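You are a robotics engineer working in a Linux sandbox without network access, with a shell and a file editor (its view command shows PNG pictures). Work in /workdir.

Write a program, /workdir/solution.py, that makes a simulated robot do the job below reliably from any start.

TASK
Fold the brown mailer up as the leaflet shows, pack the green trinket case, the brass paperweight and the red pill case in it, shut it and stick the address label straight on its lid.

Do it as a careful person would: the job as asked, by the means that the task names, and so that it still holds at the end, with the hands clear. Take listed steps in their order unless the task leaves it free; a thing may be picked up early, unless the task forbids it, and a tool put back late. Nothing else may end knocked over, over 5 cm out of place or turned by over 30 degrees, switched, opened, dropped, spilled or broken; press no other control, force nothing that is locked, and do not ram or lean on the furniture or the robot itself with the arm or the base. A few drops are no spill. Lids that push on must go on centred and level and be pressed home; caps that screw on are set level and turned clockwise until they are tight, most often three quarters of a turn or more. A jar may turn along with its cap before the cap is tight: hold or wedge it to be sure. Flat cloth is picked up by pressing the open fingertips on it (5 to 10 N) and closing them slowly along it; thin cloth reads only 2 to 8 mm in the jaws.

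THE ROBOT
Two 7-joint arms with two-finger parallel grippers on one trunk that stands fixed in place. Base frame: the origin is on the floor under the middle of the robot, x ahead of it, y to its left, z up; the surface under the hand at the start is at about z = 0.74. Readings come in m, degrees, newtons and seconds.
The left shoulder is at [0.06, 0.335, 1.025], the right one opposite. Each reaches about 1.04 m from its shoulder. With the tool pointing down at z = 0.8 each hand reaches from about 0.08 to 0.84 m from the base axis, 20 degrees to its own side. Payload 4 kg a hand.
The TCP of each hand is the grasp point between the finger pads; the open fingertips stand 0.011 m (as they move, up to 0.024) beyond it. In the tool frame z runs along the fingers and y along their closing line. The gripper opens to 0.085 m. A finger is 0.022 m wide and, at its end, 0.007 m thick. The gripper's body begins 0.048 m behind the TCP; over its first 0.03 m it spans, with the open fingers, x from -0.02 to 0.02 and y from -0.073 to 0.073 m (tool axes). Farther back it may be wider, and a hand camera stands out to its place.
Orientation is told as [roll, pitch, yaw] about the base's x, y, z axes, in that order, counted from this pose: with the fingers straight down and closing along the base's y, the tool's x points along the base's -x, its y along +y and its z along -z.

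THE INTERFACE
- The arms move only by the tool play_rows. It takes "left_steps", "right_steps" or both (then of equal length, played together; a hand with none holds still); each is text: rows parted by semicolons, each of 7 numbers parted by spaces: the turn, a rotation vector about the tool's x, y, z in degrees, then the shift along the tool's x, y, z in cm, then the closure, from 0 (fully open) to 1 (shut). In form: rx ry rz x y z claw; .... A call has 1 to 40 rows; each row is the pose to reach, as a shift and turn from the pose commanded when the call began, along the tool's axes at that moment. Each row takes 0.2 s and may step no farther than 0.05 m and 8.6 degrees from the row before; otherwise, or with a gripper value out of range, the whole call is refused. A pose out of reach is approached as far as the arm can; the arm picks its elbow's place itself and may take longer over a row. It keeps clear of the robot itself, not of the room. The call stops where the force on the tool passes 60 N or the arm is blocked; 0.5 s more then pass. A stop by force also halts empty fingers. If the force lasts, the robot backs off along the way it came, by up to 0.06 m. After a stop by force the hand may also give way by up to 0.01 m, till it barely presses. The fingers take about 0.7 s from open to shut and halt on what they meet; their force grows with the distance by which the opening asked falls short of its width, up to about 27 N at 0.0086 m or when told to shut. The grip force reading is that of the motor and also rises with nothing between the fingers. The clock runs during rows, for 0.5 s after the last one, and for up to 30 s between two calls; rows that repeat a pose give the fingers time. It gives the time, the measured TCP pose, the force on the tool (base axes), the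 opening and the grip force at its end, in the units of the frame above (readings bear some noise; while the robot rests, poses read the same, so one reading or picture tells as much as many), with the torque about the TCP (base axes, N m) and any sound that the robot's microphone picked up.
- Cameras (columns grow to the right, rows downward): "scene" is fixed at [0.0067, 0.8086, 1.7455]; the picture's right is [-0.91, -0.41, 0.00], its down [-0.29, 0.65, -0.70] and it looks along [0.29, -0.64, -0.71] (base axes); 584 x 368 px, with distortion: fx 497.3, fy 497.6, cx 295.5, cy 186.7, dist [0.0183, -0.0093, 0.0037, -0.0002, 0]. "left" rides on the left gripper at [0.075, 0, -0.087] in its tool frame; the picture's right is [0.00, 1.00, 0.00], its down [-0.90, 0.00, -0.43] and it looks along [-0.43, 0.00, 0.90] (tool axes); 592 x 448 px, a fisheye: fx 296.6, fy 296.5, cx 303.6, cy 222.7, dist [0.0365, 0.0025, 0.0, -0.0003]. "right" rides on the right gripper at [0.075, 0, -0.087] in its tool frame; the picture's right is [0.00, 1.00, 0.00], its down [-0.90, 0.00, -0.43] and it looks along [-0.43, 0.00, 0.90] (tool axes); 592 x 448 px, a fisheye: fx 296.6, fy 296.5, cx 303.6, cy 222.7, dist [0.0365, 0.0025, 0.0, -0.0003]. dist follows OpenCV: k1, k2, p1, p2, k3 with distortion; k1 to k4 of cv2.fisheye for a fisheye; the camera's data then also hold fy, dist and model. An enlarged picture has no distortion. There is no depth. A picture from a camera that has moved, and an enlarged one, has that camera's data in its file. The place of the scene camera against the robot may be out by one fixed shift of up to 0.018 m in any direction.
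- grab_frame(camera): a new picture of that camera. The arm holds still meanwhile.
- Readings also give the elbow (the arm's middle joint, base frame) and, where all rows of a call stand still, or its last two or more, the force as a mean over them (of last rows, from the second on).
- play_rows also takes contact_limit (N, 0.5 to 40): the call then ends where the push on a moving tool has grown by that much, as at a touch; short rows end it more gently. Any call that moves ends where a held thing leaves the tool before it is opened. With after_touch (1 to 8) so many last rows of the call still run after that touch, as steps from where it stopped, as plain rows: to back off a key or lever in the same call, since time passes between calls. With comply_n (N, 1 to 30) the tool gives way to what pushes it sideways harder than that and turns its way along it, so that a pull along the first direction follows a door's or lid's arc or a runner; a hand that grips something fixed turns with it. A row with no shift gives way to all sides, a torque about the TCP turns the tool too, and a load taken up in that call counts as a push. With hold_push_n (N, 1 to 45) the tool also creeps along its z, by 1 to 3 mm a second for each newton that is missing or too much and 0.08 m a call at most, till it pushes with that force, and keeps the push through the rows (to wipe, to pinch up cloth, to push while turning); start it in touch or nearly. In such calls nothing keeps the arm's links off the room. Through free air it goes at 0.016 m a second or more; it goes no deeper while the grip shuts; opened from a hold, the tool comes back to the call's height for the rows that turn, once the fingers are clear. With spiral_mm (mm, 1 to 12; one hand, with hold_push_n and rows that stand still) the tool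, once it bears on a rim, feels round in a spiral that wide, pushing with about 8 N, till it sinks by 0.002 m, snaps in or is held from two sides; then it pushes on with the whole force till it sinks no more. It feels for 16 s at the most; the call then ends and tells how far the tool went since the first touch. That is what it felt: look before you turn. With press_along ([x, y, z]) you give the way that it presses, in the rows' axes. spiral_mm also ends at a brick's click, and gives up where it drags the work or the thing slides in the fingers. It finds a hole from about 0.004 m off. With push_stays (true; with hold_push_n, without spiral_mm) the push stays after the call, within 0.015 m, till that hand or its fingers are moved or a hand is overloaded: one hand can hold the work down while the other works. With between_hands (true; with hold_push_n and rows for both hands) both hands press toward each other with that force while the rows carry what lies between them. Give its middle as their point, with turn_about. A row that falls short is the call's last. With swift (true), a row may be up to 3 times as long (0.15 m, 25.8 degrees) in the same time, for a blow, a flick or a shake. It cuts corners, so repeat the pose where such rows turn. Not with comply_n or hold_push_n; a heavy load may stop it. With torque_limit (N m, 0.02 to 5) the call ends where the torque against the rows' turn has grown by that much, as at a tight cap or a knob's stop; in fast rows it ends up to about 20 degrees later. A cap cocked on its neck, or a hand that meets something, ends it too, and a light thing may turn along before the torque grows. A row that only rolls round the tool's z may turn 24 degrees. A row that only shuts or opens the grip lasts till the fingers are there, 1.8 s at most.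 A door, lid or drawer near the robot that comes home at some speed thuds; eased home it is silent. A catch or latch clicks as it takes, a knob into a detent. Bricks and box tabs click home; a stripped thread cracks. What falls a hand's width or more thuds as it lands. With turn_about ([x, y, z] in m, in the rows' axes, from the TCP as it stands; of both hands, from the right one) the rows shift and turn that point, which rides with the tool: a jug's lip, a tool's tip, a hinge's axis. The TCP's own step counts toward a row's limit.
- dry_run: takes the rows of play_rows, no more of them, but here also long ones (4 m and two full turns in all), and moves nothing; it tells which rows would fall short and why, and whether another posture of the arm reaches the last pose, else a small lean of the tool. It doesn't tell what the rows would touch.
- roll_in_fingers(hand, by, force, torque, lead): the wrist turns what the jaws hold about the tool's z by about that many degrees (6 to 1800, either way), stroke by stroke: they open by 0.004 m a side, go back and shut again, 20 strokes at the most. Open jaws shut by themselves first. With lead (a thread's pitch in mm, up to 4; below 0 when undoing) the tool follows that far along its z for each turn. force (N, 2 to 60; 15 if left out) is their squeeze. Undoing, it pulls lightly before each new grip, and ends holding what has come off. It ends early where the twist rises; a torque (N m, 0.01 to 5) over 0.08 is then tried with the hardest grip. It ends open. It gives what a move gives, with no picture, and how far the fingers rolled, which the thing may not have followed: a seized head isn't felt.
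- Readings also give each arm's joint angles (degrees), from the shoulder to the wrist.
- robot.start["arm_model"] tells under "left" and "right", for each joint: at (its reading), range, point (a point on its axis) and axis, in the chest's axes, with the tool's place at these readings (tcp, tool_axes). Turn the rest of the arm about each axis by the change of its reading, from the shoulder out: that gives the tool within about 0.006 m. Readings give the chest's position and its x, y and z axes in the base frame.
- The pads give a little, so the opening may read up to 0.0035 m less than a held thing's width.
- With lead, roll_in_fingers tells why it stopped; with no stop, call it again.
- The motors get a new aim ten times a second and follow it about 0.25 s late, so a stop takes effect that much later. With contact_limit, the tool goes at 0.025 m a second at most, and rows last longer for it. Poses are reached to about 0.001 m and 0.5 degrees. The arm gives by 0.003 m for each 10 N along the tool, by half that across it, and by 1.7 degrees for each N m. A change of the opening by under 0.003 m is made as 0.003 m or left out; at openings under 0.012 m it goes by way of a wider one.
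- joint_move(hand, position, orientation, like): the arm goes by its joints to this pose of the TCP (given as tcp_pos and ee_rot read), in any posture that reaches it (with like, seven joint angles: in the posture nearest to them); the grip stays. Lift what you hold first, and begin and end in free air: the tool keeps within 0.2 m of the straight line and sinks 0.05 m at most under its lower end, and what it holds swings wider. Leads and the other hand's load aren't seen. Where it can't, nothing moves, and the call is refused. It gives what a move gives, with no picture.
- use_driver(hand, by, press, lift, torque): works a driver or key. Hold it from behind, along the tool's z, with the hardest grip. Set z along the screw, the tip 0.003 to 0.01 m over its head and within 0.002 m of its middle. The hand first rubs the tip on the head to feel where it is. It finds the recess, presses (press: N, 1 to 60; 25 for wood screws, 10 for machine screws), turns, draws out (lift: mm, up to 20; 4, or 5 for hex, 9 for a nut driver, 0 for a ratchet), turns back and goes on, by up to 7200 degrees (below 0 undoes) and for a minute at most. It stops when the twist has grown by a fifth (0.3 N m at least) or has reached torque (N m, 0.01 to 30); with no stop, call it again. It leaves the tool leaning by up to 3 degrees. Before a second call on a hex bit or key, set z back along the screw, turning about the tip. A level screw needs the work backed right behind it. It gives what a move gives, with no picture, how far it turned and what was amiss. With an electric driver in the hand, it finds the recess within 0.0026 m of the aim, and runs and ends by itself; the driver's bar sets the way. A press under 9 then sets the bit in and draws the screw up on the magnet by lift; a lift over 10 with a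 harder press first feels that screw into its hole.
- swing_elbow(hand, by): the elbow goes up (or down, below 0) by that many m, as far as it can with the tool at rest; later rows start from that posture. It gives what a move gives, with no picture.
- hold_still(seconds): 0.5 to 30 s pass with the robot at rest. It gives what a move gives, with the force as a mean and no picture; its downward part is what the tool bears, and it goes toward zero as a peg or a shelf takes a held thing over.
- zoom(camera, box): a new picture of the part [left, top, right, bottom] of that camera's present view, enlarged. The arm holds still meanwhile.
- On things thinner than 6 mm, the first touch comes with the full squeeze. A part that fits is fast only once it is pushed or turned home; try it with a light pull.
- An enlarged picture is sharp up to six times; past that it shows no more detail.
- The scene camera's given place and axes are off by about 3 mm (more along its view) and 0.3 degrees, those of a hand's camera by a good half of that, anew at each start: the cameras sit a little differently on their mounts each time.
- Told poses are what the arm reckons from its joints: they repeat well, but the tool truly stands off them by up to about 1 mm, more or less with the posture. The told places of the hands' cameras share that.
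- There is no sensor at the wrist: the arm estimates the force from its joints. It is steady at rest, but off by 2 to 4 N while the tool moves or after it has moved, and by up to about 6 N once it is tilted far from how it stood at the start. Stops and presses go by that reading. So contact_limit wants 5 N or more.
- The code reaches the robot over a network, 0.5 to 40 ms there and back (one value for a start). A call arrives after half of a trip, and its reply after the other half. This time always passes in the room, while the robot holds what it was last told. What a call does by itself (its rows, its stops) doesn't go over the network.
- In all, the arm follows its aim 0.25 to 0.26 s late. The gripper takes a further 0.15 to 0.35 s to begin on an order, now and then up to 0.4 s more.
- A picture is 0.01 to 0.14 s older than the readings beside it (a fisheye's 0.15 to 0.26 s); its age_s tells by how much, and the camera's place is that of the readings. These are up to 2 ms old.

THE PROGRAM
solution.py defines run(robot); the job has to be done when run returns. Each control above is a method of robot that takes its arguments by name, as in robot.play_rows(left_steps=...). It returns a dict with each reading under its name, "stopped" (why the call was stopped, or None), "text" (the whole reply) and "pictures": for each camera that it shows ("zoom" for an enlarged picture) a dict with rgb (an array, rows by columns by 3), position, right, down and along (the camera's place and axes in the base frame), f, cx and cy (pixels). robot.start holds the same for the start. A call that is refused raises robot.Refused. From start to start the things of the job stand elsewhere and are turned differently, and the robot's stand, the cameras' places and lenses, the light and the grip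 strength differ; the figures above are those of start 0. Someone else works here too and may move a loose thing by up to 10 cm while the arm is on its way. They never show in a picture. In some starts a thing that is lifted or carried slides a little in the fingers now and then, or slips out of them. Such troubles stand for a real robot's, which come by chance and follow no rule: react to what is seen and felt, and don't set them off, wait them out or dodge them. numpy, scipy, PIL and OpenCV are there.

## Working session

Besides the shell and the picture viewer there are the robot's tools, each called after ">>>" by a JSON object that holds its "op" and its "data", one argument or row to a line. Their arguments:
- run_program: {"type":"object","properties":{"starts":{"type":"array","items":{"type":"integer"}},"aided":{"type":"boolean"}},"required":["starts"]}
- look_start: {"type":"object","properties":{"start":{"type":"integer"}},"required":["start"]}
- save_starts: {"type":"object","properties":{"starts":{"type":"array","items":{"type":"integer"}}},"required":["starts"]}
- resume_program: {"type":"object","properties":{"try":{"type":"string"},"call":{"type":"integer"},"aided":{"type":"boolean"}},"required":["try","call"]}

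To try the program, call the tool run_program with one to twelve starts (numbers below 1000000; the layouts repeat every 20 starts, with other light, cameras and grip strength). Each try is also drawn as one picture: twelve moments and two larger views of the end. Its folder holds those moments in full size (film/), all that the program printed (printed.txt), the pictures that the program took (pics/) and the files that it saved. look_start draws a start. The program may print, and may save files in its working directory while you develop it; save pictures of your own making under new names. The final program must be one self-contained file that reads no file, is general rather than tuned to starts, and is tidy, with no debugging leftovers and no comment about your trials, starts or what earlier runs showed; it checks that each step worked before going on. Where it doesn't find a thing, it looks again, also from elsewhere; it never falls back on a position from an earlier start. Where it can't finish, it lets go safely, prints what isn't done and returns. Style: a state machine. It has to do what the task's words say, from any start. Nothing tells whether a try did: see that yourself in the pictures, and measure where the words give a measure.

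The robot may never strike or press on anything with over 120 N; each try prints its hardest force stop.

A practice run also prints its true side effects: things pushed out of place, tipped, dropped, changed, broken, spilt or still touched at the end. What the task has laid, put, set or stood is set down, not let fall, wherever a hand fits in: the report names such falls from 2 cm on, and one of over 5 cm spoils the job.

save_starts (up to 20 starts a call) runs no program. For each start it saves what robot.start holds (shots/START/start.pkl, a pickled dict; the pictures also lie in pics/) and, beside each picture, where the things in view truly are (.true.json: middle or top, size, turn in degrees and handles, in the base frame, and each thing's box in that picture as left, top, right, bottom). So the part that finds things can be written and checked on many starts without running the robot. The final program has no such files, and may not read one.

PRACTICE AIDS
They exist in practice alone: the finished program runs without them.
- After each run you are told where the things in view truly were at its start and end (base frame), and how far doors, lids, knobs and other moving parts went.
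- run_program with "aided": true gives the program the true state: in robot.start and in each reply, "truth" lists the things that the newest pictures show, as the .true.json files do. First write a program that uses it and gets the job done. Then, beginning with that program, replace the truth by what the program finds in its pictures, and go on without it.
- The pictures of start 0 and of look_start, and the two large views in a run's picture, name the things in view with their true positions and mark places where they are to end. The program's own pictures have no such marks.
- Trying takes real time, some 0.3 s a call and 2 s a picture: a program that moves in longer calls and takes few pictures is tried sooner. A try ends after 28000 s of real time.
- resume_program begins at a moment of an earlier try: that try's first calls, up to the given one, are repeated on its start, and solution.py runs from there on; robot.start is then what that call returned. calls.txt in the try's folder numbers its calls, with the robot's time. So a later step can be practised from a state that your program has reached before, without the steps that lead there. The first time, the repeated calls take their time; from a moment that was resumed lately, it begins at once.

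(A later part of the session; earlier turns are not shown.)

```bash
cd /workdir; cat dev/shapes.py dev/vision.py
```

```text
# The mailer's own frame (mm): origin under the middle of its floor, x along the front wall to the right, y toward the lid.
TABLE = 740.0
CARD = 3.0
HALF_DEPTH, WALL = 56.5, 58.0
EAR_HINGE, SIDE_HINGE, TOP_HINGE, INNER_HINGE, SIDE_END = 100.0, 103.0, 161.0, 168.3, 224.5
WING_HINGE, WING_END, WING_MIDDLE = 92.0, 141.0, 182.0
LID_LENGTH, FLAP_LENGTH = 109.0, 52.5
LABEL_WIDTH, LABEL_LENGTH, LABEL_HEIGHT = 60.0, 84.0, 75.0
HAND_OF = {1: "right", -1: "left"}
END_OF = {-1: "front", 1: "back"}


def rectangle(left, front, right, back):
    return [(left, front), (right, front), (right, back), (left, back)]


def mirrored(half):
    return list(half) + [(-x, y) for x, y in reversed(half)]


def circle(radius):
    return [(radius * cos(a), radius * sin(a)) for a in range(0, 360, 15)]


class Panel:
    """A flat piece, given as it lies unfolded, that may hinge on its parent along a crease."""

    def __init__(self, name, outline, parent=None, crease=(0, 0), outward=(1, 0)):
        self.name, self.parent = name, parent
        self.crease, self.axis = vec(*crease, 0), np.cross(vec(*outward, 0), Z)
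        corners = np.array(outline, float)
        if cv2.contourArea(corners.astype(np.float32), True) < 0:
            corners = corners[::-1]
        ring, points, tangents = [], [], []
        for a, b in zip(corners, np.roll(corners, -1, 0)):
            count = max(1, round(np.linalg.norm(b - a) / 6))
            ring += [a + (b - a) * k / count for k in range(0, count, 3)]
            points += [a + (b - a) * (k + 0.5) / count for k in range(count)]
            tangents += [unit(b - a)] * count
        self.ring, self.points, self.tangents = (np.pad(v, ((0, 0), (0, 1))) for v in (ring, points, tangents))


class Body:
    """Hinged panels. A state gives the plane that the body lies on, its place there and the angle of each crease."""

    def __init__(self, panels, thickness, sign):
        self.panels, self.thickness, self.sign = panels, thickness, sign
        self.creases = [p.name for p in panels if p.parent]
        self.owner = np.concatenate([[i] * len(p.points) for i, p in enumerate(panels)])
        self.points = np.vstack([p.points for p in panels])
        self.tangents = np.vstack([p.tangents for p in panels])

    def lying(self, x, y, yaw, height=0.0):
        plane = np.eye(3), (TABLE + height + self.thickness / 2) * Z
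        return {"plane": plane, "x": float(x), "y": float(y), "yaw": float(yaw), **dict.fromkeys(self.creases, 0.0)}

    def placed(self, state):
        """Axes and origin of each panel."""
        frames = {}
        for p in self.panels:
            if p.parent:
                axes, origin = frames[p.parent]
                fold = turn(p.axis, state[p.name])
                frames[p.name] = axes @ fold, origin + axes @ (p.crease - fold @ p.crease)
            else:
                axes, origin = state["plane"]
                frames[p.name] = axes @ turn(Z, state["yaw"]), origin + axes @ vec(state["x"], state["y"], 0)
        return frames

    def carry(self, state, points, owner):
        axes, origins = (np.array(v) for v in zip(*self.placed(state).values()))
        return np.einsum("nij,nj->ni", axes[owner], points) + origins[owner]

    def rings(self, state):
        return [p.ring @ axes.T + origin for p, (axes, origin) in zip(self.panels, self.placed(state).values())]


def mailer_panels():
    rim, fold, tip = HALF_DEPTH + WALL, HALF_DEPTH + WALL + LID_LENGTH, HALF_DEPTH + WALL + LID_LENGTH + FLAP_LENGTH
    notch = [(10, -rim), (7, 7 - rim), (2, 10 - rim)]
    ear = [(EAR_HINGE, 60), (150, 60), (152.5, 62), (152.5, 96.5), (127, 110.5), (EAR_HINGE, 112)]
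    wing = [(WING_HINGE, 117), (108, 124), (123, 135), (134, 148), (WING_END, 163), (WING_END, 201), (WING_HINGE, 217)]
    panels = [
        Panel("floor", rectangle(-SIDE_HINGE, -HALF_DEPTH, SIDE_HINGE, HALF_DEPTH)),
        Panel("front wall", mirrored([(EAR_HINGE, -HALF_DEPTH), (EAR_HINGE, -rim)] + notch), "floor", (0, -HALF_DEPTH), (0, -1)),
        Panel("back wall", rectangle(-EAR_HINGE, HALF_DEPTH, EAR_HINGE, rim), "floor", (0, HALF_DEPTH), (0, 1)),
        Panel("lid", rectangle(-WING_HINGE, rim, WING_HINGE, fold), "back wall", (0, rim), (0, 1)),
        Panel("flap", mirrored([(87.5, fold), (87.5, tip - 20), (85, tip - 10), (77.5, tip - 2.5), (67.5, tip)]),
              "lid", (0, fold), (0, 1))]
    for side, hand in HAND_OF.items():
        def add(name, outline, parent, crease, end=1):
            panels.append(Panel(hand + " " + name, [(side * x, end * y) for x, y in outline], parent, (side * crease, 0), (side, 0)))

        for end, name in END_OF.items():
            add(name + " ear", ear, name + " wall", EAR_HINGE, end)
        add("outer wall", rectangle(SIDE_HINGE, -58, TOP_HINGE, 58), "floor", SIDE_HINGE)
        add("wall top", [(TOP_HINGE, -58), (INNER_HINGE, -54), (INNER_HINGE, 54), (TOP_HINGE, 58)], hand + " outer wall", TOP_HINGE)
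        add("inner wall", [(INNER_HINGE, -54), (SIDE_END, -51), (SIDE_END, 51), (INNER_HINGE, 54)], hand + " wall top", INNER_HINGE)
        add("wing", wing, "lid", WING_HINGE)
    return panels


MAILER = Body(mailer_panels(), CARD, "card")
LABEL = Body([Panel("label", rectangle(-LABEL_WIDTH / 2, -LABEL_LENGTH / 2, LABEL_WIDTH / 2, LABEL_LENGTH / 2))], 0.0, "paper")
GREEN, BRASS, RED = "green trinket case", "brass paperweight", "red pill case"
ITEM_SIZE = {GREEN: (40.0, 72.0), BRASS: (43.0, 43.0), RED: (48.0, 48.0)}
ITEM_HEIGHT = 18.0


def frame_of(state):
    return Frame((state["x"], state["y"], TABLE), state["yaw"])


LENS_ERRORS = ("right", "down", "along", "pitch", "pan", "roll")


def hand_spheres(pose, elbow):
    """Balls (centre, radius) that together cover a hand and its forearm."""
    half, tip = max(pose.opening, 0.0) / 2, finger_reach(max(pose.opening, 0.0))
    balls = [(0, 0, -78, 40), (0, 0, -130, 48), (-44, 0, -102, 30), (80, 0, -97, 32), (58, -22, -160, 38), (58, 22, -160, 38)]
    for s in (-1, 1):
        balls += [(0, s * (half + 5), tip - d, 14) for d in (6, 18, 30)]
        balls += [(0, s * (half + 16), tip - 47, 20), (0, s * (half / 2 + 36), -55, 23), (0, s * (half / 3 + 42), -76, 25)]
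    balls += [(0, 0, -d, 50) for d in (180, 220, 265, WRIST_LENGTH)]
    balls = np.array(balls, float)
    centres = pose.tcp + balls[:, :3] @ pose.axes.T
    return np.vstack([centres, np.linspace(centres[-1], elbow, 8)]), np.concatenate([balls[:, 3], np.full(8, 55.0)])


class View:
    """A picture of a hand's fisheye camera, with the parts that the robot itself hides."""

    def __init__(self, hand, picture, spheres, lens):
        self.hand, self.lens = hand, lens
        self.told_place = 1000 * np.array(picture["position"], float)
        self.told_axes = np.column_stack([unit(picture[k]) for k in ("right", "down", "along")])
        self.focal, self.middle = vec(picture["f"], picture["fy"]), vec(picture["cx"], picture["cy"])
        self.distortion = np.concatenate([np.array(picture["dist"][:4], float)[::-1], [1.0]])
        red, green, blue = cv2.split(np.log(cv2.GaussianBlur(np.asarray(picture["rgb"], np.float32), (0, 0), 0.8) + 4))
        self.colour = cv2.merge([red - green, green - blue, green])
        self.open = self.unhidden(*spheres)
        self.signs = {}

    def camera(self, lens=None):
        error = np.array([(lens or self.lens)[self.hand, k] for k in LENS_ERRORS])
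        return self.told_place + self.told_axes @ error[:3], self.told_axes @ cv2.Rodrigues(np.radians(error[3:]))[0]

    def project(self, points, lens=None):
        place, axes = self.camera(lens)
        rays = (points - place) @ axes
        across = np.hypot(rays[..., 0], rays[..., 1]) + 1e-9
        angle = np.minimum(np.arctan2(across, rays[..., 2]), 1.9)
        return self.middle + self.focal * rays[..., :2] * (angle * np.polyval(self.distortion, angle ** 2) / across)[..., None]

    def unhidden(self, centres, radii):
        mask = np.zeros(self.colour.shape[:2], np.uint8)
        cv2.circle(mask, tuple(int(v) for v in self.middle), int(1.03 * self.focal[0]), 1, -1)
        place = self.camera()[0]
        for centre, radius in zip(centres, radii):
            distance = np.linalg.norm(centre - place)
            ray = (centre - place) / distance
            spread = math.asin(min(1.0, radius / distance))
            if distance > 1.15 * radius and math.acos(ray @ self.told_axes[:, 2]) - spread < 1.1:
                axes = aim(ray, self.told_axes[:, 0] + 0.01 * Z)
                rim = ray * math.cos(spread) + np.array(circle(math.sin(spread))) @ axes[:, :2].T
                cv2.fillPoly(mask, [np.int32(self.project(place + rim))], 0)
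        return mask

    @staticmethod
    def sample(image, pixels):
        flat = np.asarray(pixels, np.float32).reshape(-1, 2)
        padded = np.resize(flat, (len(flat) // 1000 + 1, 1000, 2))
        values = cv2.remap(image, padded, None, cv2.INTER_LINEAR)
        return values.reshape(-1, *image.shape[2:])[:len(flat)].reshape(pixels.shape[:-1] + image.shape[2:])

    def outline(self, body, state):
        """The pixels that the body would cover."""
        mask = np.zeros_like(self.open)
        rings = body.rings(state)
        pixels = np.int32(np.round(16 * self.project(np.vstack(rings))))
        for polygon in np.split(pixels, np.cumsum([len(r) for r in rings[:-1]])):
            cv2.fillPoly(mask, [polygon], 1, shift=4)
        return mask

    def learn_table(self, mailer=None):
        """Notes the table's colour, and from it what looks like card, paper or a thing to pack."""
        ground = np.stack(np.meshgrid(np.arange(385, 735, 8.0), np.arange(-640, 400, 8.0), [TABLE]), -1).reshape(-1, 3)
        pixels = self.project(ground)
        free = self.open if mailer is None else self.open & (1 - cv2.dilate(self.outline(MAILER, mailer), np.ones((9, 9))))
        seen = self.sample(free, pixels) > 0
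        if seen.sum() < 40:
            self.open[:] = 0
            seen[:] = True
        colour = self.colour - np.float32(np.median(self.sample(self.colour, pixels[seen]), 0))
        redness, yellowness, light = cv2.split(colour)
        tint = np.hypot(redness, yellowness - np.clip(yellowness, 0, 0.07))
        self.relative = colour
        self.signs = {"card": np.clip((yellowness - 0.5 * redness) / 0.065, -0.5, 1.6),
                      "paper": np.clip((light - yellowness) / 0.7, -0.5, 1.6),
                      "item": np.clip(np.maximum(tint / 0.13, (light - 0.2) / 0.4), 0, 1.2)}
        return self


def outline_samples(view, body, state, only_seen=True):
    """The edge points of the body that lie on its outline in the view: owners, points, pixels and outward normals."""
    def pixels(points):
        return view.project(body.carry(state, points, body.owner))

    middle = pixels(body.points)
    along = pixels(body.points + body.tangents) - middle
    normal = along[:, ::-1] * (1, -1) / (np.linalg.norm(along, axis=1)[:, None] + 1e-9)
    normal *= np.sign(np.sum(normal * (pixels(body.points + np.cross(body.tangents, Z)) - middle), 1))[:, None]
    face = np.sign(np.sum(normal * (pixels(body.points + Z) - middle), 1))
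    points = body.points + np.outer(face * body.thickness / 2, Z)
    edge = pixels(points)
    cover = view.outline(body, state)
    keep = np.linalg.norm(along, axis=1) > 0.25
    for start, step, covered in ((edge, 2, 0), (edge, 5, 0), (middle, -3, 1)):
        keep &= view.sample(cover, start + step * normal) == covered
        if only_seen:
            keep &= view.sample(view.open, start + 2 * step * normal) > 0
    return body.owner[keep], points[keep], edge[keep], normal[keep]


def edge_offsets(view, sign, edge, normal, reach):
    """How far outward (pixels) the picture shows each edge; NaN where it shows none."""
    steps = np.arange(-reach - 3, reach + 4)
    grid = edge[:, None, None] + normal[:, None, None] * steps[:, None, None] + (normal[:, ::-1] * (1, -1))[:, None, None] * vec(-2, 0, 2)[:, None]

    def sides(image):
        windows = np.lib.stride_tricks.sliding_window_view(view.sample(image, grid).mean(2), 7, axis=1)
        return windows[..., :3] @ vec(0.3, 0.35, 0.35), windows[..., 4:] @ vec(0.35, 0.35, 0.3)

    inside, outside = sides(view.signs[sign])
    drop = 0.55 * (inside - outside) + 0.75 * np.tanh(np.abs(np.subtract(*sides(view.relative[..., 2]))) / 0.25)
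    usable = (inside > 0.25) & (inside > outside) & (view.sample(view.open, grid[:, 3:-3, 1]) > 0)
    merit = np.minimum(drop, 1.0) * usable * (1 - 0.4 * (steps[3:-3] / reach) ** 2) + 0.05 * drop
    best = np.clip(merit.argmax(1), 1, 2 * reach - 1)
    rows = np.arange(len(edge))
    before, peak, after = (drop[rows, best + k] for k in (-1, 0, 1))
    fine = np.clip((after - before) / np.maximum(2 * (2 * peak - before - after), 1e-3), -1, 1)
    return np.where((peak > 0.4) & usable[rows, best], best - reach + fine, np.nan)


def fit(views, body, state, slack, reaches=(12, 8, 5, 4)):
    """Lays the body's outline on the edges in the views.

    `slack` tells for each free entry of the state, or of the cameras' errors, how far off it may be.
    Returns the new state, the share of the outline that matches, and how far off each entry may still be.
    """
    names, spread = list(slack), np.array(list(slack.values()), float)
    state = {**state, **views[0].lens}
    prior = np.array([state[n] for n in names])
    matched, doubt = 0.0, spread
    for reach in reaches:
        slopes, errors, total = [np.zeros((0, len(names)))], [np.zeros(0)], 0
        for view in views:
            owner, points, edge, normal = outline_samples(view, body, state)
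            if len(edge) < 4:
                continue
            offset = edge_offsets(view, body.sign, edge, normal, reach)
            world = body.carry(state, points, owner)
            scale = np.hypot(0.7, 0.7 * view.focal[0] / np.linalg.norm(world - view.told_place, axis=1))
            base = view.project(world, state)
            columns = []
            for name in names:
                nudged = {**state, name: state[name] + 0.1}
                moved = world if name in view.lens else body.carry(nudged, points, owner)
                columns.append(np.sum((view.project(moved, nudged) - base) * normal, 1) / 0.1)
            found = np.isfinite(offset)
            slopes.append((np.column_stack(columns) / scale[:, None])[found])
            errors.append(((offset + np.sum((edge - base) * normal, 1)) / scale)[found])
            total += len(edge)
        slopes, errors = np.vstack(slopes), np.concatenate(errors)
        now = np.array([state[n] for n in names])
        step = np.zeros(len(names))
        for width in (reach, reach / 2, reach / 4, 1.0):
            weight = 0.25 / (1 + ((errors - slopes @ step) / max(width, 1.0)) ** 2)
            information = slopes.T @ (slopes * weight[:, None]) + np.diag(spread ** -2)
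            step = np.linalg.solve(information, slopes.T @ (weight * errors) + (prior - now) / spread ** 2)
        state.update(zip(names, (now + step).tolist()))
        views[0].lens.update({n: state[n] for n in names if n in views[0].lens})
        matched = np.sum(np.abs(errors - slopes @ step) < 2) / max(total, 12)
        doubt = np.sqrt(np.diag(np.linalg.inv(information)))
    return {n: v for n, v in state.items() if n not in views[0].lens}, matched, dict(zip(names, doubt))


class Map:
    """A level plane at a height over the table, cut into square cells."""

    def __init__(self, low, high, cell, height=0.0):
        self.low, self.cell = np.array(low, float), cell
        xs, ys = (np.arange(a, b, cell, dtype=float) for a, b in zip(low, high))
        self.points = np.stack(np.meshgrid(xs, ys, [TABLE + height]), -1)[:, :, 0]

    def read(self, view, image):
        return view.sample(image, view.project(self.points))

    def merged(self, views, sign):
        """The mean of a sign over the views that show each cell, and which cells are shown at all."""
        seen = [self.read(v, v.open) for v in views]
        total = sum(self.read(v, v.signs[sign]) * s for v, s in zip(views, seen))
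        return np.float32(total / np.maximum(sum(seen), 1)), sum(seen) > 0

    def place(self, cell):
        return self.low + self.cell * np.asarray(cell, float)

    def match(self, image, body, yaws, band):
        """Where the flat body stands out most from a band around it."""
        size = int((np.linalg.norm(body.points, axis=1).max() + band) / self.cell) + 2
        kernel = cv2.getStructuringElement(cv2.MORPH_ELLIPSE, (2 * round(band / self.cell) + 1,) * 2)
        padded = cv2.copyMakeBorder(image, *[size] * 4, cv2.BORDER_CONSTANT)
        best = (-np.inf,)
        for yaw in yaws:
            mask = np.zeros((2 * size + 1,) * 2, np.float32)
            for ring in body.rings(body.lying(0, 0, yaw)):
                cv2.fillPoly(mask, [np.int32(np.round(ring[:, :2] / self.cell + size))], 1)
            inner, outer = mask - cv2.erode(mask, kernel), cv2.dilate(mask, kernel) - mask
            _, score, _, cell = cv2.minMaxLoc(cv2.matchTemplate(padded, inner / inner.sum() - outer / outer.sum(), cv2.TM_CCORR))
            best = max(best, (score, *self.place(cell), yaw))
        return best[1:]


PLACE = {"x": 12.0, "y": 12.0, "yaw": 6.0}


def find_blank(views):
    plane = Map((130, -640), (950, 560), 4)
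    image, seen = plane.merged(views, "card")
    x, y, yaw = plane.match(np.float32(np.where(seen, np.clip(image, 0, 1), 0.3)), MAILER, range(-180, 180, 4), 14)
    state, matched, _ = fit(views, MAILER, MAILER.lying(x, y, yaw), PLACE)
    return state if matched > 0.6 else None


def swept(views, state, creases):
    """The state in which the creases, turned alike, cover the most card and the least of anything else."""
    gains = [np.float32((2 * np.clip(v.signs["card"], 0, 1) - 1) * v.open) for v in views]

    def merit(trial):
        covered = sum(cv2.sumElems(cv2.bitwise_and(g, g, mask=v.outline(MAILER, trial)))[0] for v, g in zip(views, gains))
        return covered - 3 * abs(trial[creases[0]] - state[creases[0]])

    lowest = 0 if "wall" in creases[0] else -60
    return max([state] + [{**state, **dict.fromkeys(creases, float(a))} for a in range(lowest, 125, 5)], key=merit)


def shifted(views, state, reach, step):
    """The place nearby at which the mailer's outline agrees best with the views."""
    shifts = np.stack(np.meshgrid(*[np.arange(-reach, reach + 1, step, dtype=float)] * 2, [0.0]), -1).reshape(-1, 3)
    best = (-np.inf, 0.0, 0.0, 0.0)
    probes = []
    for view in views:
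        owner, points, edge, normal = (v[::3] for v in outline_samples(view, MAILER, state, False))
        if len(edge):
            gap = normal * (0.6 * step * view.focal[0] / np.linalg.norm(MAILER.carry(state, points, owner) - view.told_place, axis=1))[:, None]
            probes.append((view, owner, points, gap, np.float32(np.clip(view.signs["card"], 0, 1))))
    for yaw in state["yaw"] + np.arange(-reach, reach + 1, step) / 3:
        score = np.zeros(len(shifts))
        for view, owner, points, gap, card in probes:
            pixels = view.project(MAILER.carry({**state, "yaw": yaw}, points, owner) + shifts[:, None])
            seen = view.sample(view.open, pixels - gap) * view.sample(view.open, pixels + gap)
            score += np.sum(seen * (view.sample(card, pixels - gap) - view.sample(card, pixels + gap)), 1)
        best = max(best, (score.max(), *shifts[score.argmax(), :2], yaw))
    return {**state, "x": state["x"] + best[1], "y": state["y"] + best[2], "yaw": best[3]}


def track_mailer(views, state, unsure):
    """Follows the mailer from its last state; `unsure` lists the groups of creases that may have changed much."""
    best = None, 0.0
    for searches in ((), ((24, 8),), ((120, 15), (16, 8))):
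        guess = state
        for reach, step in searches:
            guess = shifted(views, guess, reach, step)
        for creases in unsure:
            guess = swept(views, guess, creases)
        bent = {n: 4.0 for n in MAILER.creases if guess[n]}
        guess, matched, doubt = fit(views, MAILER, guess, {**PLACE, **bent})
        if matched > best[1] and max(doubt[n] for n in PLACE) < 2:
            best = guess, matched
        if best[1] > 0.8:
            break
    return best


def find_label(views, low=(220, -60), high=(780, 560)):
    """The label that waits on its dispenser, with its free end toward the robot."""
    plane = Map(low, high, 3, LABEL_HEIGHT)
    found = []
    for view in views:
        image, seen = plane.merged([view], "paper")
        image = cv2.morphologyEx(np.clip(image, 0, 1), cv2.MORPH_CLOSE, np.ones((3, 3)))
        x, y, yaw = plane.match(np.float32(np.where(seen, image, 0.4)), LABEL, range(-170, -5, 6), 9)
        state, matched, doubt = fit([view], LABEL, LABEL.lying(x, y, yaw, LABEL_HEIGHT), PLACE, (6, 4, 4))
        if matched > 0.7 and max(doubt.values()) < 2.5:
            found.append((doubt["yaw"] / matched ** 2, state))
    return min(found, key=lambda f: f[0])[1] if found else None


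def find_table_edge(views):
    plane = Map((150, -560), (450, 380), 3)
    steps = []
    for view in views:
        warmth = plane.read(view, view.relative[..., 0] + view.relative[..., 1])
        seen = plane.read(view, view.open) > 0
        step = np.clip(warmth[:, 3:] - warmth[:, :-3], -0.3, 0.3)
        steps.append(np.where(seen[:, 3:] & seen[:, :-3], step, 0))
    profile = np.vstack(steps).mean(0)
    return plane.place((profile.argmax() + 1.5, 0))[0] if profile.max() > 0.04 else None


def find_leaflet(views, dispenser):
    """Points of the table that the white leaflet stands on or hides."""
    plane = Map((560, -640), (960, 560), 8)
    points = []
    for view in views:
        white = (plane.read(view, view.signs["paper"]) > 0.7) & (plane.read(view, view.open) > 0)
        white &= np.linalg.norm(plane.points - dispenser, axis=2) > 130
        count, parts, sizes, _ = cv2.connectedComponentsWithStats(np.uint8(white))
        points.append(plane.points[np.isin(parts, [i for i in range(1, count) if sizes[i, 4] * plane.cell ** 2 > 5000])])
    return np.vstack(points)


def find_blobs(view, plane):
    """Small things that stand out from table and card, each with the name that its colour tells, if any."""
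    mask = cv2.morphologyEx(np.uint8(plane.read(view, view.signs["item"]) > 0.8), cv2.MORPH_CLOSE, np.ones((3, 3)))
    colour, seen = plane.read(view, view.relative), plane.read(view, view.open) > 0
    paper = plane.read(view, view.signs["paper"])
    blobs = []
    for contour in cv2.findContours(mask, cv2.RETR_EXTERNAL, cv2.CHAIN_APPROX_NONE)[0]:
        hull = cv2.convexHull(contour)
        centre, sides, angle = cv2.minAreaRect(hull)
        width, length = sorted((np.array(sides) + 0.8) * plane.cell)
        if not (34 < width < 68 and length < 100 and cv2.contourArea(contour) > 0.6 * cv2.contourArea(hull)):
            continue
        inside = cv2.fillConvexPoly(np.zeros_like(mask), hull, 1)
        rim, around = (cv2.dilate(inside, np.ones((size, size))) > inside for size in (3, 13))
        if not seen[rim].all() or np.mean(paper[around] > 0.7) > 0.25:
            continue
        redness, yellowness, light = np.median(colour[(inside & mask) > 0], 0)
        if length > 68 and redness < -0.12 and (yellowness > 0 or length > 1.55 * width):
            name = GREEN
        elif redness > 0.05 and yellowness < 0.09:
            name = RED
        elif yellowness > 0.12 and redness < 0.05 and width < 50:
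            name = BRASS
        elif light > 0.1 and width < 54:
            name = None
        else:
            continue
        blobs.append((name, Frame((*plane.place(centre), TABLE), angle + 90 * (sides[0] > sides[1]))))
    return blobs


def find_items(views, known):
    """The things to pack that the views show whole. One that glares is told by where it was last."""
    plane = Map((220, -760), (860, 330), 1.5, ITEM_HEIGHT / 2)
    found = []
    for view in views:
        for name, place in find_blobs(view, plane):
            near = [n for n in known if n != GREEN and np.linalg.norm(known[n].origin - place.origin) < 25]
            if name or near:
                found.append((np.linalg.norm(place.origin - view.told_place), name or near[0], place))
    return {name: place for _, name, place in sorted(found, key=lambda f: -f[0])}
```

```bash
cd /workdir; cat dev/plan.py; sed -n 1,380p dev/job.py
```

```text
# Rectangles (left, front, right, back) in the mailer's frame. For each stage of the folding: what the card covers,
# what card and hands sweep below the height of the dispenser, and the place that suits both arms best.
STAGES = {
    "flat": ([(-228, -60, 228, 60), (-153, -115, 153, 115), (-141, 115, 141, 218), (-88, 218, 88, 276)],
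             [(-250, -120, 250, 70), (-165, 60, 165, 230), (-100, 200, 285, 285)], (470, -60)),
    "left side": ([(-228, -60, 228, 60), (-153, -115, 153, 115)], [(-355, -95, 300, 85), (-290, -240, 290, 175)], (515, -90)),
    "right side": ([(-110, -62, 228, 62)], [(-165, -180, 360, 175)], (520, -70))}
ITEM_ROOM = [(-260, -150, 250, 125), (100, -15, 305, 60), (-150, 100, 225, 280)]


def clearance(frame, rectangles, points):
    """How far each point lies outside all the rectangles; negative inside."""
    local = frame.local(np.reshape(points, (-1, 3)))[:, None, :2]
    sides = np.array(rectangles, float)
    beyond = np.maximum(sides[:, :2] - local, local - sides[:, 2:])
    return (np.linalg.norm(np.maximum(beyond, 0), axis=2) + np.minimum(beyond.max(2), 0)).min(1)


def between(start, goal, count):
    turned = wrap(goal.yaw - start.yaw)
    return [Frame(start.origin + k * (goal.origin - start.origin), start.yaw + k * turned) for k in np.linspace(0, 1, count)]


class Table:
    """What stands round the work and must be left as it is."""

    def __init__(self, edge, label, leaflet):
        self.edge, self.label, self.leaflet = edge, label, leaflet

    def dispenser(self, with_label):
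        """Points round the dispenser's foot, and round the label that juts out over it."""
        front = -LABEL_LENGTH / 2 if with_label else 10
        return np.array([self.label.point(x, y, 0) for x in (-42, 0, 42) for y in np.linspace(front, 138, 6)])

    def workplace(self, start, stage):
        """Where to slide the mailer so that both arms reach it and nothing stands in their way."""
        area, room, (best_x, best_y) = STAGES[stage]
        leaflet = self.leaflet[self.leaflet[:, 0] < self.leaflet[:, 0].min(initial=np.inf) + 70][::3]
        foot, tall = np.vstack([self.dispenser(False), leaflet]), np.vstack([self.dispenser(True), leaflet])
        had = min(12.0, clearance(start, area, foot).min())

        def cost(place):
            x, y = place.origin[:2]
            over = place.point(15, -HALF_DEPTH - WALL, 0)[0] - self.edge
            if over < -25 or (stage == "flat" and -8 < over < 28):
                return np.inf
            reach = np.linalg.norm((place.point(28, 0, 0) - SHOULDER["left"])[:2])
            return (0.5 * abs(x - best_x) + 5 * max(0, best_x - 25 - x) + 0.3 * abs(y - best_y) + 5 * max(0, reach - 690)
                    + (max(0, best_y - 35 - y) if stage == "right side" else 0) + abs(place.yaw + 87) ** 2 / 3
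                    + 6 * max(0, -clearance(place, room, tall).min()) + (0 if place is start else 20))

        places = [Frame((x, y, TABLE), yaw) for yaw in (-94, -87, -80) for y in range(-280, 41, 10) for x in range(400, 561, 10)]
        for place in sorted([start] + places, key=cost):
            if cost(place) < np.inf and all(clearance(f, area, foot).min() >= had - 3 for f in between(start, place, 8)):
                return place
        return None

    def parking(self, item, others, frames):
        """The nearest spot at which the item is clear of the mailer in all the frames, or None if it is clear already."""
        def gap(points):
            return np.min([clearance(f, ITEM_ROOM, points) for f in frames], 0)

        if gap(item.origin)[0] > 42:
            return None
        spots = Map((max(self.edge + 70, 340), -670), (680, -200), 10).points.reshape(-1, 3)
        reach = np.linalg.norm((spots - SHOULDER["right"])[:, :2], axis=1)
        cost = np.linalg.norm(spots - item.origin, axis=1) + 20 * np.maximum(0, 55 - gap(spots))
        cost += 5 * np.maximum(0, np.abs(reach - 520) - 110)
        for points, distance in ((np.reshape([o.origin for o in others], (-1, 3)), 110), (self.leaflet, 130)):
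            nearest = np.linalg.norm(spots[:, None] - points, axis=2).min(1, initial=np.inf)
            cost += 20 * np.maximum(0, distance - nearest)
        return spots[cost.argmin()]

    def grip_frame(self, name, item, others, tilts):
        """The way round to take an item with the right hand: a frame whose x is the closing line, and the hand's tilt."""
        reach = ITEM_SIZE[name][0] / 2 + 23
        options = []
        for yaw in item.yaw + np.arange(0, 360, 180 if name == GREEN else 10):
            for tilt in tilts:
                frame = Frame(item.origin, yaw)
                pose = frame.pose(item_grip(tilt))
                inward, wrist = inwardness("right", pose), np.linalg.norm(wrist_offset("right", pose))
                cost = 0.2 * abs(inward - 25) + 3 * max(0, -inward) + abs(tilt - tilts[0]) + 3 * max(0, 275 - wrist, wrist - 715)
                for other, place in others.items():
                    width, length = ITEM_SIZE[other]
                    rim = [place.point(*p, 0) for p in (circle(width / 2) if width == length else rectangle(-20, -36, 20, 36) + [(20, 0), (-20, 0)])]
                    cost += 6 * max(0, 6 - clearance(frame, [(-reach, -12, reach, 12)], rim).min())
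                cost += 2 * max(0, 10 - clearance(frame, [(-60, -70, 60, 20)], self.leaflet).min(initial=10))
                options.append((cost, len(options), frame, tilt))
        return min(options)[2:]


def leaning(side, lean, camera=-Y):
    """Axes of a hand that leans out to its side by `lean`."""
    return aim(-vec(side * sin(lean), 0, cos(lean)), camera)


def item_grip(tilt):
    return Pose(vec(0, 4 * sin(tilt), 5 + 7 * abs(sin(tilt))), turn(X, tilt) @ leaning(1, 0))


def label_grip(side, swing, dip=0.0):
    """The hand that pinches a front corner of the label, pointing inward by `swing` and down by `dip`."""
    heading = vec(-side * sin(swing), cos(swing), 0)
    corner = vec(side * LABEL_WIDTH / 2, -LABEL_LENGTH / 2, 0)
    return Pose(corner + 19 * unit(vec(-side, 1, 0)), aim(heading * cos(dip) - Z * sin(dip), -side * np.cross(heading, Z)))


def touching(point, normal, axes, press=0.0):
    """The shut hand whose tip touches the card at `point`, from the side that `normal` points to."""
    half = 11 * abs(normal @ axes[:, 0]) + 7 * abs(normal @ axes[:, 1])
    return Pose(point + normal * (half + CARD / 2 - press), axes)


def wall_axes(end, angle):
    """Foot, up direction and outer normal of the front (end -1) or back (end 1) wall, folded by `angle`."""
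    return (vec(0, end * HALF_DEPTH, CARD / 2), vec(0, end * cos(angle), sin(angle)),
            vec(0, end * sin(angle), -cos(angle)))


def lid_axes(lid, flap):
    """The flap's crease and the directions of lid and flap, for a lid that leans forward by `lid` from upright."""
    along = vec(0, -sin(lid), cos(lid))
    return vec(0, HALF_DEPTH + 2, WALL + CARD / 2) + LID_LENGTH * along, along, vec(0, -sin(lid + flap), cos(lid + flap))


SETTING_TIME = 5.0
PALM_TILT = 42.0
WALL_MIDDLE = 99.4
LID_TOP = WALL + CARD - 1
POSTURE = vec(-10, 28, -45, 83, 20, 80, 143)
LABEL_SPOT = vec(20, -2, LID_TOP)
LABEL_SLOPE = 30.0
# For each item: where it is set down, the hand's tilt there, and how far it is then pushed sideways.
PACKING = {GREEN: ((-32, 10), 12, -22), BRASS: ((30, 25), 22, 26), RED: ((10, -10), 4, 0)}
ATTEMPTS = 4


class Trouble(Exception):
    """A step did not come off."""


class Job:
    def __init__(self, robot):
        self.robot, self.arms = robot, Arms(robot)
        self.lens = {(hand, k): 0.0 for hand in HANDS for k in LENS_ERRORS}
        self.mailer = self.table = self.holder = self.held = self.label_hold = None
        self.box = Frame((470, 0, TABLE), -90)
        self.items, self.packed, self.unsure = {}, [], []

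    # Moving

    def world_move(self, paths, speed=150.0, **options):
        halted = self.arms.go(paths, speed, **options)
        if halted:
            raise Trouble("a move ended early (%s)" % halted)

    def move(self, paths, speed=150.0, **options):
        self.world_move({h: [self.box.pose(q) for q in (p if isinstance(p, list) else [p])] for h, p in paths.items()},
                        speed, **options)

    def world_travel(self, goals, speed=240.0, **options):
        self.world_move({h: self.arms.detour(h, goal) for h, goal in goals.items()}, speed, **options)
        for hand in goals:
            if np.linalg.norm(self.arms.lag(hand)) > 4 and np.linalg.norm(self.arms.force(hand)) < 6:
                self.arms.resync(hand)

    def travel(self, goals, speed=240.0):
        self.world_travel({h: self.box.pose(goal) for h, goal in goals.items()}, speed)

    def now(self, hand):
        return self.box.local_pose(self.arms.command[hand])

    @staticmethod
    def ready(side):
        return Pose(vec(side * 185, -25, 140), leaning(side, 25, -Y - 0.4 * side * X))

    @staticmethod
    def lookout(side):
        return Pose(vec(side * 215, -35, 215), turn(X, 18) @ leaning(side, 32, -Y - 0.45 * side * X))

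    def stand_by(self, pose=None):
        self.travel({hand: (pose or self.ready)(side) for side, hand in HAND_OF.items()})

    def withdraw(self):
        """Takes both hands up out of whatever they were doing; only the label stays in the fingers."""
        self.holder = None
        for side, hand in HAND_OF.items():
            pose, now = self.arms.command[hand], self.arms.measured(hand)
            keeps = self.label_hold and self.label_hold[0] == side
            now = now.opened(0 if keeps else min(FULL_OPEN, max(pose.opening, now.opening + 12)))
            if now.tip[2] < TABLE + 250:
                self.arms.go({hand: [now.moved(2 * Z), now.moved(2 * Z), now.back(70).moved(5 * Z)]}, 90)
        for side, hand in HAND_OF.items():
            pose = self.arms.command[hand]
            self.arms.go({hand: self.arms.detour(hand, pose.moved(max(0.0, TABLE + 270 - pose.tip[2]) * Z - 20 * side * Y))}, 160)

    def untwist(self, limit):
        """Gives an arm whose joints are far from the usual posture that posture again, high above the table."""
        for side, hand in HAND_OF.items():
            if np.abs(np.array(self.arms.reading[hand + "_joint angles"]) - POSTURE).max() > limit:
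                high = Pose(vec(470, -side * 270, TABLE + 330), TOOL_DOWN, self.arms.command[hand].opening)
                if self.mailer:
                    self.arms.go({hand: self.arms.detour(hand, Pose(high.tip, self.arms.command[hand].axes, high.opening))}, 200)
                self.arms.jump(hand, high, POSTURE)

    # Looking

    def views(self, hands=HANDS):
        self.arms.wait(0.5)
        balls = [hand_spheres(self.arms.measured(h), 1000 * np.array(self.arms.reading[h + "_elbow"])) for h in HANDS]
        spheres = [np.concatenate(v) for v in zip(*balls)]
        return [View(h, self.robot.grab_frame(camera=h)["pictures"][h], spheres, self.lens).learn_table(self.mailer) for h in hands]

    def expect(self, angles):
        """Notes where creases ought to be now; the next look tries them at every angle."""
        for creases, angle in angles.items():
            creases = creases if isinstance(creases, tuple) else (creases,)
            self.mailer.update(dict.fromkeys(creases, float(angle)))
            if creases not in self.unsure:
                self.unsure.append(creases)

    def look(self):
        """Finds the mailer again and returns how far it has moved."""
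        self.seen = self.views()
        state, matched = track_mailer(self.seen, self.mailer, self.unsure)
        if matched < 0.5:
            raise Trouble("the mailer is not in sight")
        before, self.mailer, self.box, self.unsure = self.box, state, frame_of(state), []
        return max(np.linalg.norm(self.box.origin - before.origin), 2 * abs(self.box.yaw - before.yaw))

    def watch(self, tolerance=12.0):
        if self.look() > tolerance:
            raise Trouble("the mailer has moved")

    def approach(self, goals):
        self.travel(goals)
        self.watch(20)

    def require(self, crease, low, high=125):
        if not low <= self.mailer[crease] <= high:
            raise Trouble("the %s stands at %.0f degrees" % (crease, self.mailer[crease]))

    def look_from_above(self, x, spread, height, inward=0.0, middle=-40.0):
        self.world_travel({hand: Pose(vec(x, middle - side * spread, TABLE + height), turn(Z, -side * inward) @ TOOL_DOWN, FULL_OPEN)
                           for side, hand in HAND_OF.items()})
        return self.views()

    def survey(self):
        self.untwist(100)
        views = self.look_from_above(430, 220, 340, 10)
        blank = find_blank(views)
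        if blank is None:
            views += self.look_from_above(520, 260, 330, 40)
            blank = find_blank(views)
        if blank is None:
            raise Trouble("the flat mailer is not in sight")
        for inward in (10, 95):
            views += self.look_from_above(min(max(blank["x"] + 90, 470), 610), 185, 200, inward, blank["y"])
        errors = {name: 2.5 if name[1] in LENS_ERRORS[:3] else 0.3 for name in self.lens}
        self.lens.update(dict.fromkeys(self.lens, 0.0))
        blank, matched, _ = fit([v.learn_table(blank) for v in views], MAILER, blank, {**PLACE, **errors})
        label, edge = find_label(views[:2] + views[-2:]), find_table_edge(views)
        if matched < 0.8 or label is None:
            raise Trouble("the mailer and the label are not both in sight")
        self.mailer, self.box = blank, frame_of(blank)
        self.table = Table(200.0 if edge is None else edge, frame_of(label), find_leaflet(views, frame_of(label).point(0, 60, 0)))
        self.items = find_items(views, {})

    def seek_item(self, name):
        """Brings the right hand over the item and returns where it lies."""
        last = self.items.pop(name, None)
        spots = [] if last is None else [last.origin + vec(25, 0, 130), last.origin + vec(60, -70, 210)]
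        for spot in spots + [vec(x, y, TABLE + 300) for x, y in ((500, -400), (620, -250), (430, -520), (560, -560), (430, -250))]:
            self.over_table(spot)
            self.items.update(find_items(self.views(["right"]), {**self.items, **({name: last} if last else {})}))
            if name in self.items:
                return self.items[name]
        raise Trouble("the %s is not in sight" % name)

    def over_table(self, spot):
        self.world_travel({"right": self.roomy(oriented("right", spot, -Z, 20, 70))})

    def roomy(self, pose):
        """The pose, raised where it would be too near the shoulder, the mailer or the leaflet."""
        pose = pose.moved(X * min(0.0, 690 - pose.tip[0]))
        if self.mailer["back wall"] > 30 and clearance(self.box, [(-230, -100, 230, 190)], pose.tip)[0] < 0:
            pose = pose.moved(Z * max(0.0, TABLE + 260 - pose.tip[2]))
        while np.linalg.norm(wrist_offset("right", pose)) < NEAREST_WRIST:
            pose = pose.moved(10 * X)
        return pose

    # Items

    def others(self, name):
        return {n: place for n, place in self.items.items() if n != name}

    def pick(self, name, tilts):
        """Takes the item; returns the frame that it lay in and the hand's tilt."""
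        width = ITEM_SIZE[name][0]
        if name not in self.items:
            self.seek_item(name)
        for _ in range(4):
            aimed = self.items[name]
            frame, tilt = self.table.grip_frame(name, aimed, self.others(name), tilts)
            grip = frame.pose(item_grip(tilt))
            self.world_travel({"right": grip.opened(min(FULL_OPEN, width + 34)).moved(70 * Z + 12 * frame.axes[:, 1])})
            found = find_items(self.views(["right"]), self.items)
            self.items.update(found)
            if name not in found:
                self.seek_item(name)
            elif np.linalg.norm(found[name].origin - aimed.origin) < 12:
                break
        else:
            raise Trouble("the %s keeps moving" % name)
        frame = Frame(found[name].origin, frame.yaw + (wrap(found[name].yaw - frame.yaw, 180) if name == GREEN else 0))
        grip = frame.pose(item_grip(tilt))
        self.world_move({"right": grip.opened(width + 20).moved(20 * Z)})
        self.world_move({"right": grip.opened(width + 20)}, 40, contact_limit=14)
        self.world_move({"right": [grip.opened(width - 12)] * 3})
        self.check_grip(name)
        self.held = name, frame.pose(item_grip(tilt))
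        return frame, tilt

    def check_grip(self, name):
        if abs(self.arms.width("right") - ITEM_SIZE[name][0] + 2) > 6:
            raise Trouble("the %s is not in the fingers" % name)

    def set_down(self, name, pose):
        """Lowers the item to `pose` and lets go of it; returns the opened hand."""
        width = ITEM_SIZE[name][0]
        self.check_grip(name)
        self.world_move({"right": pose.opened(width - 12).moved(-1 * Z)}, 40, carrying=True)
        self.held = None
        self.world_move({"right": [pose.opened(width + 6)] * 2})
        return pose.opened(width + 6)

    def put_back(self):
        """Returns the item in the right hand to where it lay, or notes where it was lost."""
        (name, grip), pose = self.held, self.arms.command["right"]
        self.held, grip = None, grip.opened(pose.opening)
        if abs(self.arms.width("right") - ITEM_SIZE[name][0] + 2) > 6:
            self.items[name] = Frame((*pose.tip[:2], TABLE), self.items[name].yaw)
            return
        if clearance(self.box, [(-190, -110, 190, 110)], pose.tip)[0] < 0:
            over = pose.moved((TABLE + 82 - pose.tip[2]) * Z)
            self.world_move({"right": [over, over.moved(self.box.point(265, -25, 82) - over.tip)]}, 120, carrying=True)
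        self.world_travel({"right": grip.moved(28 * Z)}, 180, carrying=True)
        self.set_down(name, grip)

    def clear_items(self, frames):
        """Sets aside the items that lie where the mailer is going to be."""
        waiting = [n for n in ITEM_SIZE if n not in self.packed]
        for name in waiting:
            if name not in self.items:
                self.seek_item(name)
        for name in sorted(waiting, key=lambda n: self.items[n].origin[1]):
            if self.table.parking(self.items[name], self.others(name).values(), frames) is None:
                continue
            self.world_travel({"left": Pose(vec(480, 260, TABLE + 270), turn(Z, 15) @ TOOL_DOWN)})
            frame, tilt = self.pick(name, (0, -12, 12))
            spot = self.table.parking(frame, self.others(name).values(), frames)
            spot = frame.origin if spot is None else spot
            home = spot - SHOULDER["right"]
            place = Frame(spot, math.degrees(math.atan2(home[1], home[0])) - 115)
            held = item_grip(tilt).opened(ITEM_SIZE[name][0] - 12)
            self.world_move({"right": frame.pose(held).moved(28 * Z)}, 120, carrying=True)
            self.world_travel({"right": place.pose(held).moved(28 * Z)}, 180, carrying=True)
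            self.world_move({"right": place.pose(held).moved(7 * Z)}, 100, carrying=True)
            self.world_move({"right": self.set_down(name, place.pose(held)).moved(75 * Z)})
            self.items[name] = place

    # Holding the mailer

    def press_down(self, hand, spot, force):
        self.move({hand: spot.moved(4 * Z)}, 160)
        self.move({hand: spot.moved(-(2.5 + force / 2.1) * Z)}, 40)
        self.watch(8)

    def hold_floor(self, side):
        if self.holder != side:
            self.leave_floor()
            spot = touching(vec(side * 28, -12, CARD / 2), Z, leaning(side, 12))
            self.approach({HAND_OF[side]: spot.moved(95 * Z), HAND_OF[-side]: self.ready(-side)})
            self.press_down(HAND_OF[side], spot, 20)
            self.holder = side

    def leave_floor(self):
        if self.holder:
            side, self.holder = self.holder, None
            spot = self.now(HAND_OF[side])
            self.move({HAND_OF[side]: [Pose(vec(*spot.tip[:2], 100), spot.axes), self.ready(side)]}, 200)

    def carry_along(self, goal, poses):
        """Moves the hands as if they were fixed to the mailer while it goes to `goal`."""
        self.world_move({h: [f.pose(p) for f in between(self.box, goal, 4)[1:]] for h, p in poses.items()}, 80, spin=20)
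        self.mailer.update(x=goal.origin[0], y=goal.origin[1], yaw=goal.yaw)
        self.box = goal

    def slide_flat(self, goal):
        """Two shut fingers in opposite inner corners of the outline take the blank along between them."""
        def corners(gap, height):
            return {hand: Pose(vec(side * (163.5 + gap), side * (65 + gap), height), turn(X, 3 * side - 3) @ aim(-Z, -side * X))
                    for side, hand in HAND_OF.items()}

        self.approach(corners(5, 110))
        self.move(corners(5, 30))
        self.watch(8)
        self.move(corners(5, 0), 60)
        self.move(corners(0.8, 0), 30)
        self.carry_along(goal, corners(0.8, 0))
        self.move({h: [p, p.moved(110 * Z)] for h, p in corners(5, 2).items()})

    def slide_raised(self, goal):
        """The right hand takes the mailer along by its front wall."""
        grip = Pose(vec(28, -HALF_DEPTH, 36), aim(-Z, -X), 34)
        self.leave_floor()
        self.approach({"right": grip.moved(85 * Z), "left": self.ready(-1).moved(vec(-45, 0, 50))})
        self.move({"right": [grip, grip.opened(0), grip.opened(0)]}, 120)
        if not 0.8 < self.arms.width("right") < 6:
            raise Trouble("the front wall is not in the fingers")
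        self.carry_along(goal, {"right": grip.opened(0), "left": self.now("left")})
        self.move({"right": [grip, grip, grip.moved(85 * Z)]}, 120)

    def make_room(self, stage):
        places = [self.box]
        for later in list(STAGES)[list(STAGES).index(stage):]:
            places.append(self.table.workplace(places[-1], later))
            if places[-1] is None:
                raise Trouble("there is no room to work in")
        self.clear_items(between(self.box, places[1], 4) + places[2:])
        for _ in range(3):
            if np.linalg.norm(places[1].origin - self.box.origin) < 9 and abs(wrap(places[1].yaw - self.box.yaw)) < 3:
                return
            if self.mailer["front wall"] < 8:
                self.slide_flat(places[1])
            elif self.mailer["front wall"] > 75:
                self.slide_raised(places[1])
            else:
                return
            self.look()
        raise Trouble("the mailer does not slide")

    # Folding

    def lift_edge(self, hand, hinge, outward, length, axes, bite, angle, brace=0.0):
        """Presses an upright finger against the edge of a flat panel and carries the edge up by friction."""
        def at(degrees, radius, height=None):
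            rise = (length - 3) * sin(degrees) - 1.5
            return Pose(hinge + outward * (radius * cos(degrees) + 7) + Z * (rise if height is None else height), axes)

        self.move({hand: at(0, length + 6, 4)}, 180)
        holder = HANDS[hand == "left"]
        held = self.now(holder)
        self.move({hand: [at(0, length + 6), at(0, length + 5), at(0, length - bite)],
                   holder: [held, held, held.moved(brace * outward)]}, 35)
        self.move({hand: [at(angle * k, length - bite * (1 - 0.45 * k)) for k in np.linspace(1 / 6, 1, 6)]}, 100)
        self.move({hand: [at(0, length + 8, length * sin(angle) - 4), at(0, length + 30, 75)], holder: held}, 120)

    def set_crease(self, paths):
        """Holds a crease folded too far, since card springs back."""
        self.move(paths, 50)
        self.arms.wait(SETTING_TIME + 1)

    def front_wall(self):
        spot = Pose(vec(8, 50, CARD), leaning(-1, 12, Y))
        edge, upright = aim(-Z, -X), leaning(1, 0)
        self.travel({"left": Pose(vec(-110, 60, 150), aim(-Z, X)), "right": Pose(vec(130, -100, 150), aim(-Z, -X - Y))})
        self.approach({"left": spot.moved(80 * Z), "right": Pose(vec(15, -140, 90), edge)})
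        self.press_down("left", spot, 30)
        if self.mailer["front wall"] < 10:
            self.lift_edge("right", vec(15, -HALF_DEPTH, 0), -Y, WALL, edge, 12, 68, 4)
            self.expect({"front wall": 24})
            self.watch()
            self.require("front wall", 10)

        def at(angle, radius, lean):
            foot, up, out = wall_axes(-1, angle)
            return touching(foot + 35 * X + up * radius, out, leaning(1, lean))

        carry = [Pose(vec(35, -HALF_DEPTH - WALL * cos(a) - 12, WALL * sin(a) - 14), upright) for a in (20, 35, 50, 65)]
        self.expect({"front wall": 92, "left front ear": -35, "right front ear": -35})
        self.move({"right": [Pose(vec(35, -135, 30), upright), Pose(vec(35, -130, 5), upright)] + carry
                   + [at(90, 42, 10), at(115, 46, 20), at(137, 49, 20)]}, 110)
        self.set_crease({"right": at(158, 48, 20).moved(-9 * Z)})
        self.move({"right": [at(137, 49, 20), at(110, 46, 20), at(75, 46, 20), Pose(vec(150, -110, 110), upright), self.ready(1)]}, 160)
        self.move({"left": [spot.moved(25 * Z), Pose(vec(-60, 70, 110), leaning(-1, 15, X + Y))]}, 160)
        self.travel({"left": self.ready(-1)})
        self.look()
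        self.require("front wall", 80)

    def lift_wing(self):
        """Raises the lid's right wing, which is the handle for the back wall."""
        if self.mailer["right wing"] > 20 or self.mailer["back wall"] > 15:
            return
        spot = touching(vec(-10, WING_MIDDLE - 15, CARD / 2), Z, leaning(-1, 30))
        self.approach({"left": spot.moved(75 * Z), "right": Pose(vec(175, WING_MIDDLE, 80), leaning(1, 0))})
        self.press_down("left", spot, 20)
        self.expect({"right wing": 32})
        self.lift_edge("right", vec(WING_HINGE, WING_MIDDLE, 0), X, WING_END - WING_HINGE, leaning(1, 0), 7, 65)
        self.move({"left": spot.moved(90 * Z)}, 160)
        self.look()
        self.require("right wing", 18)
```

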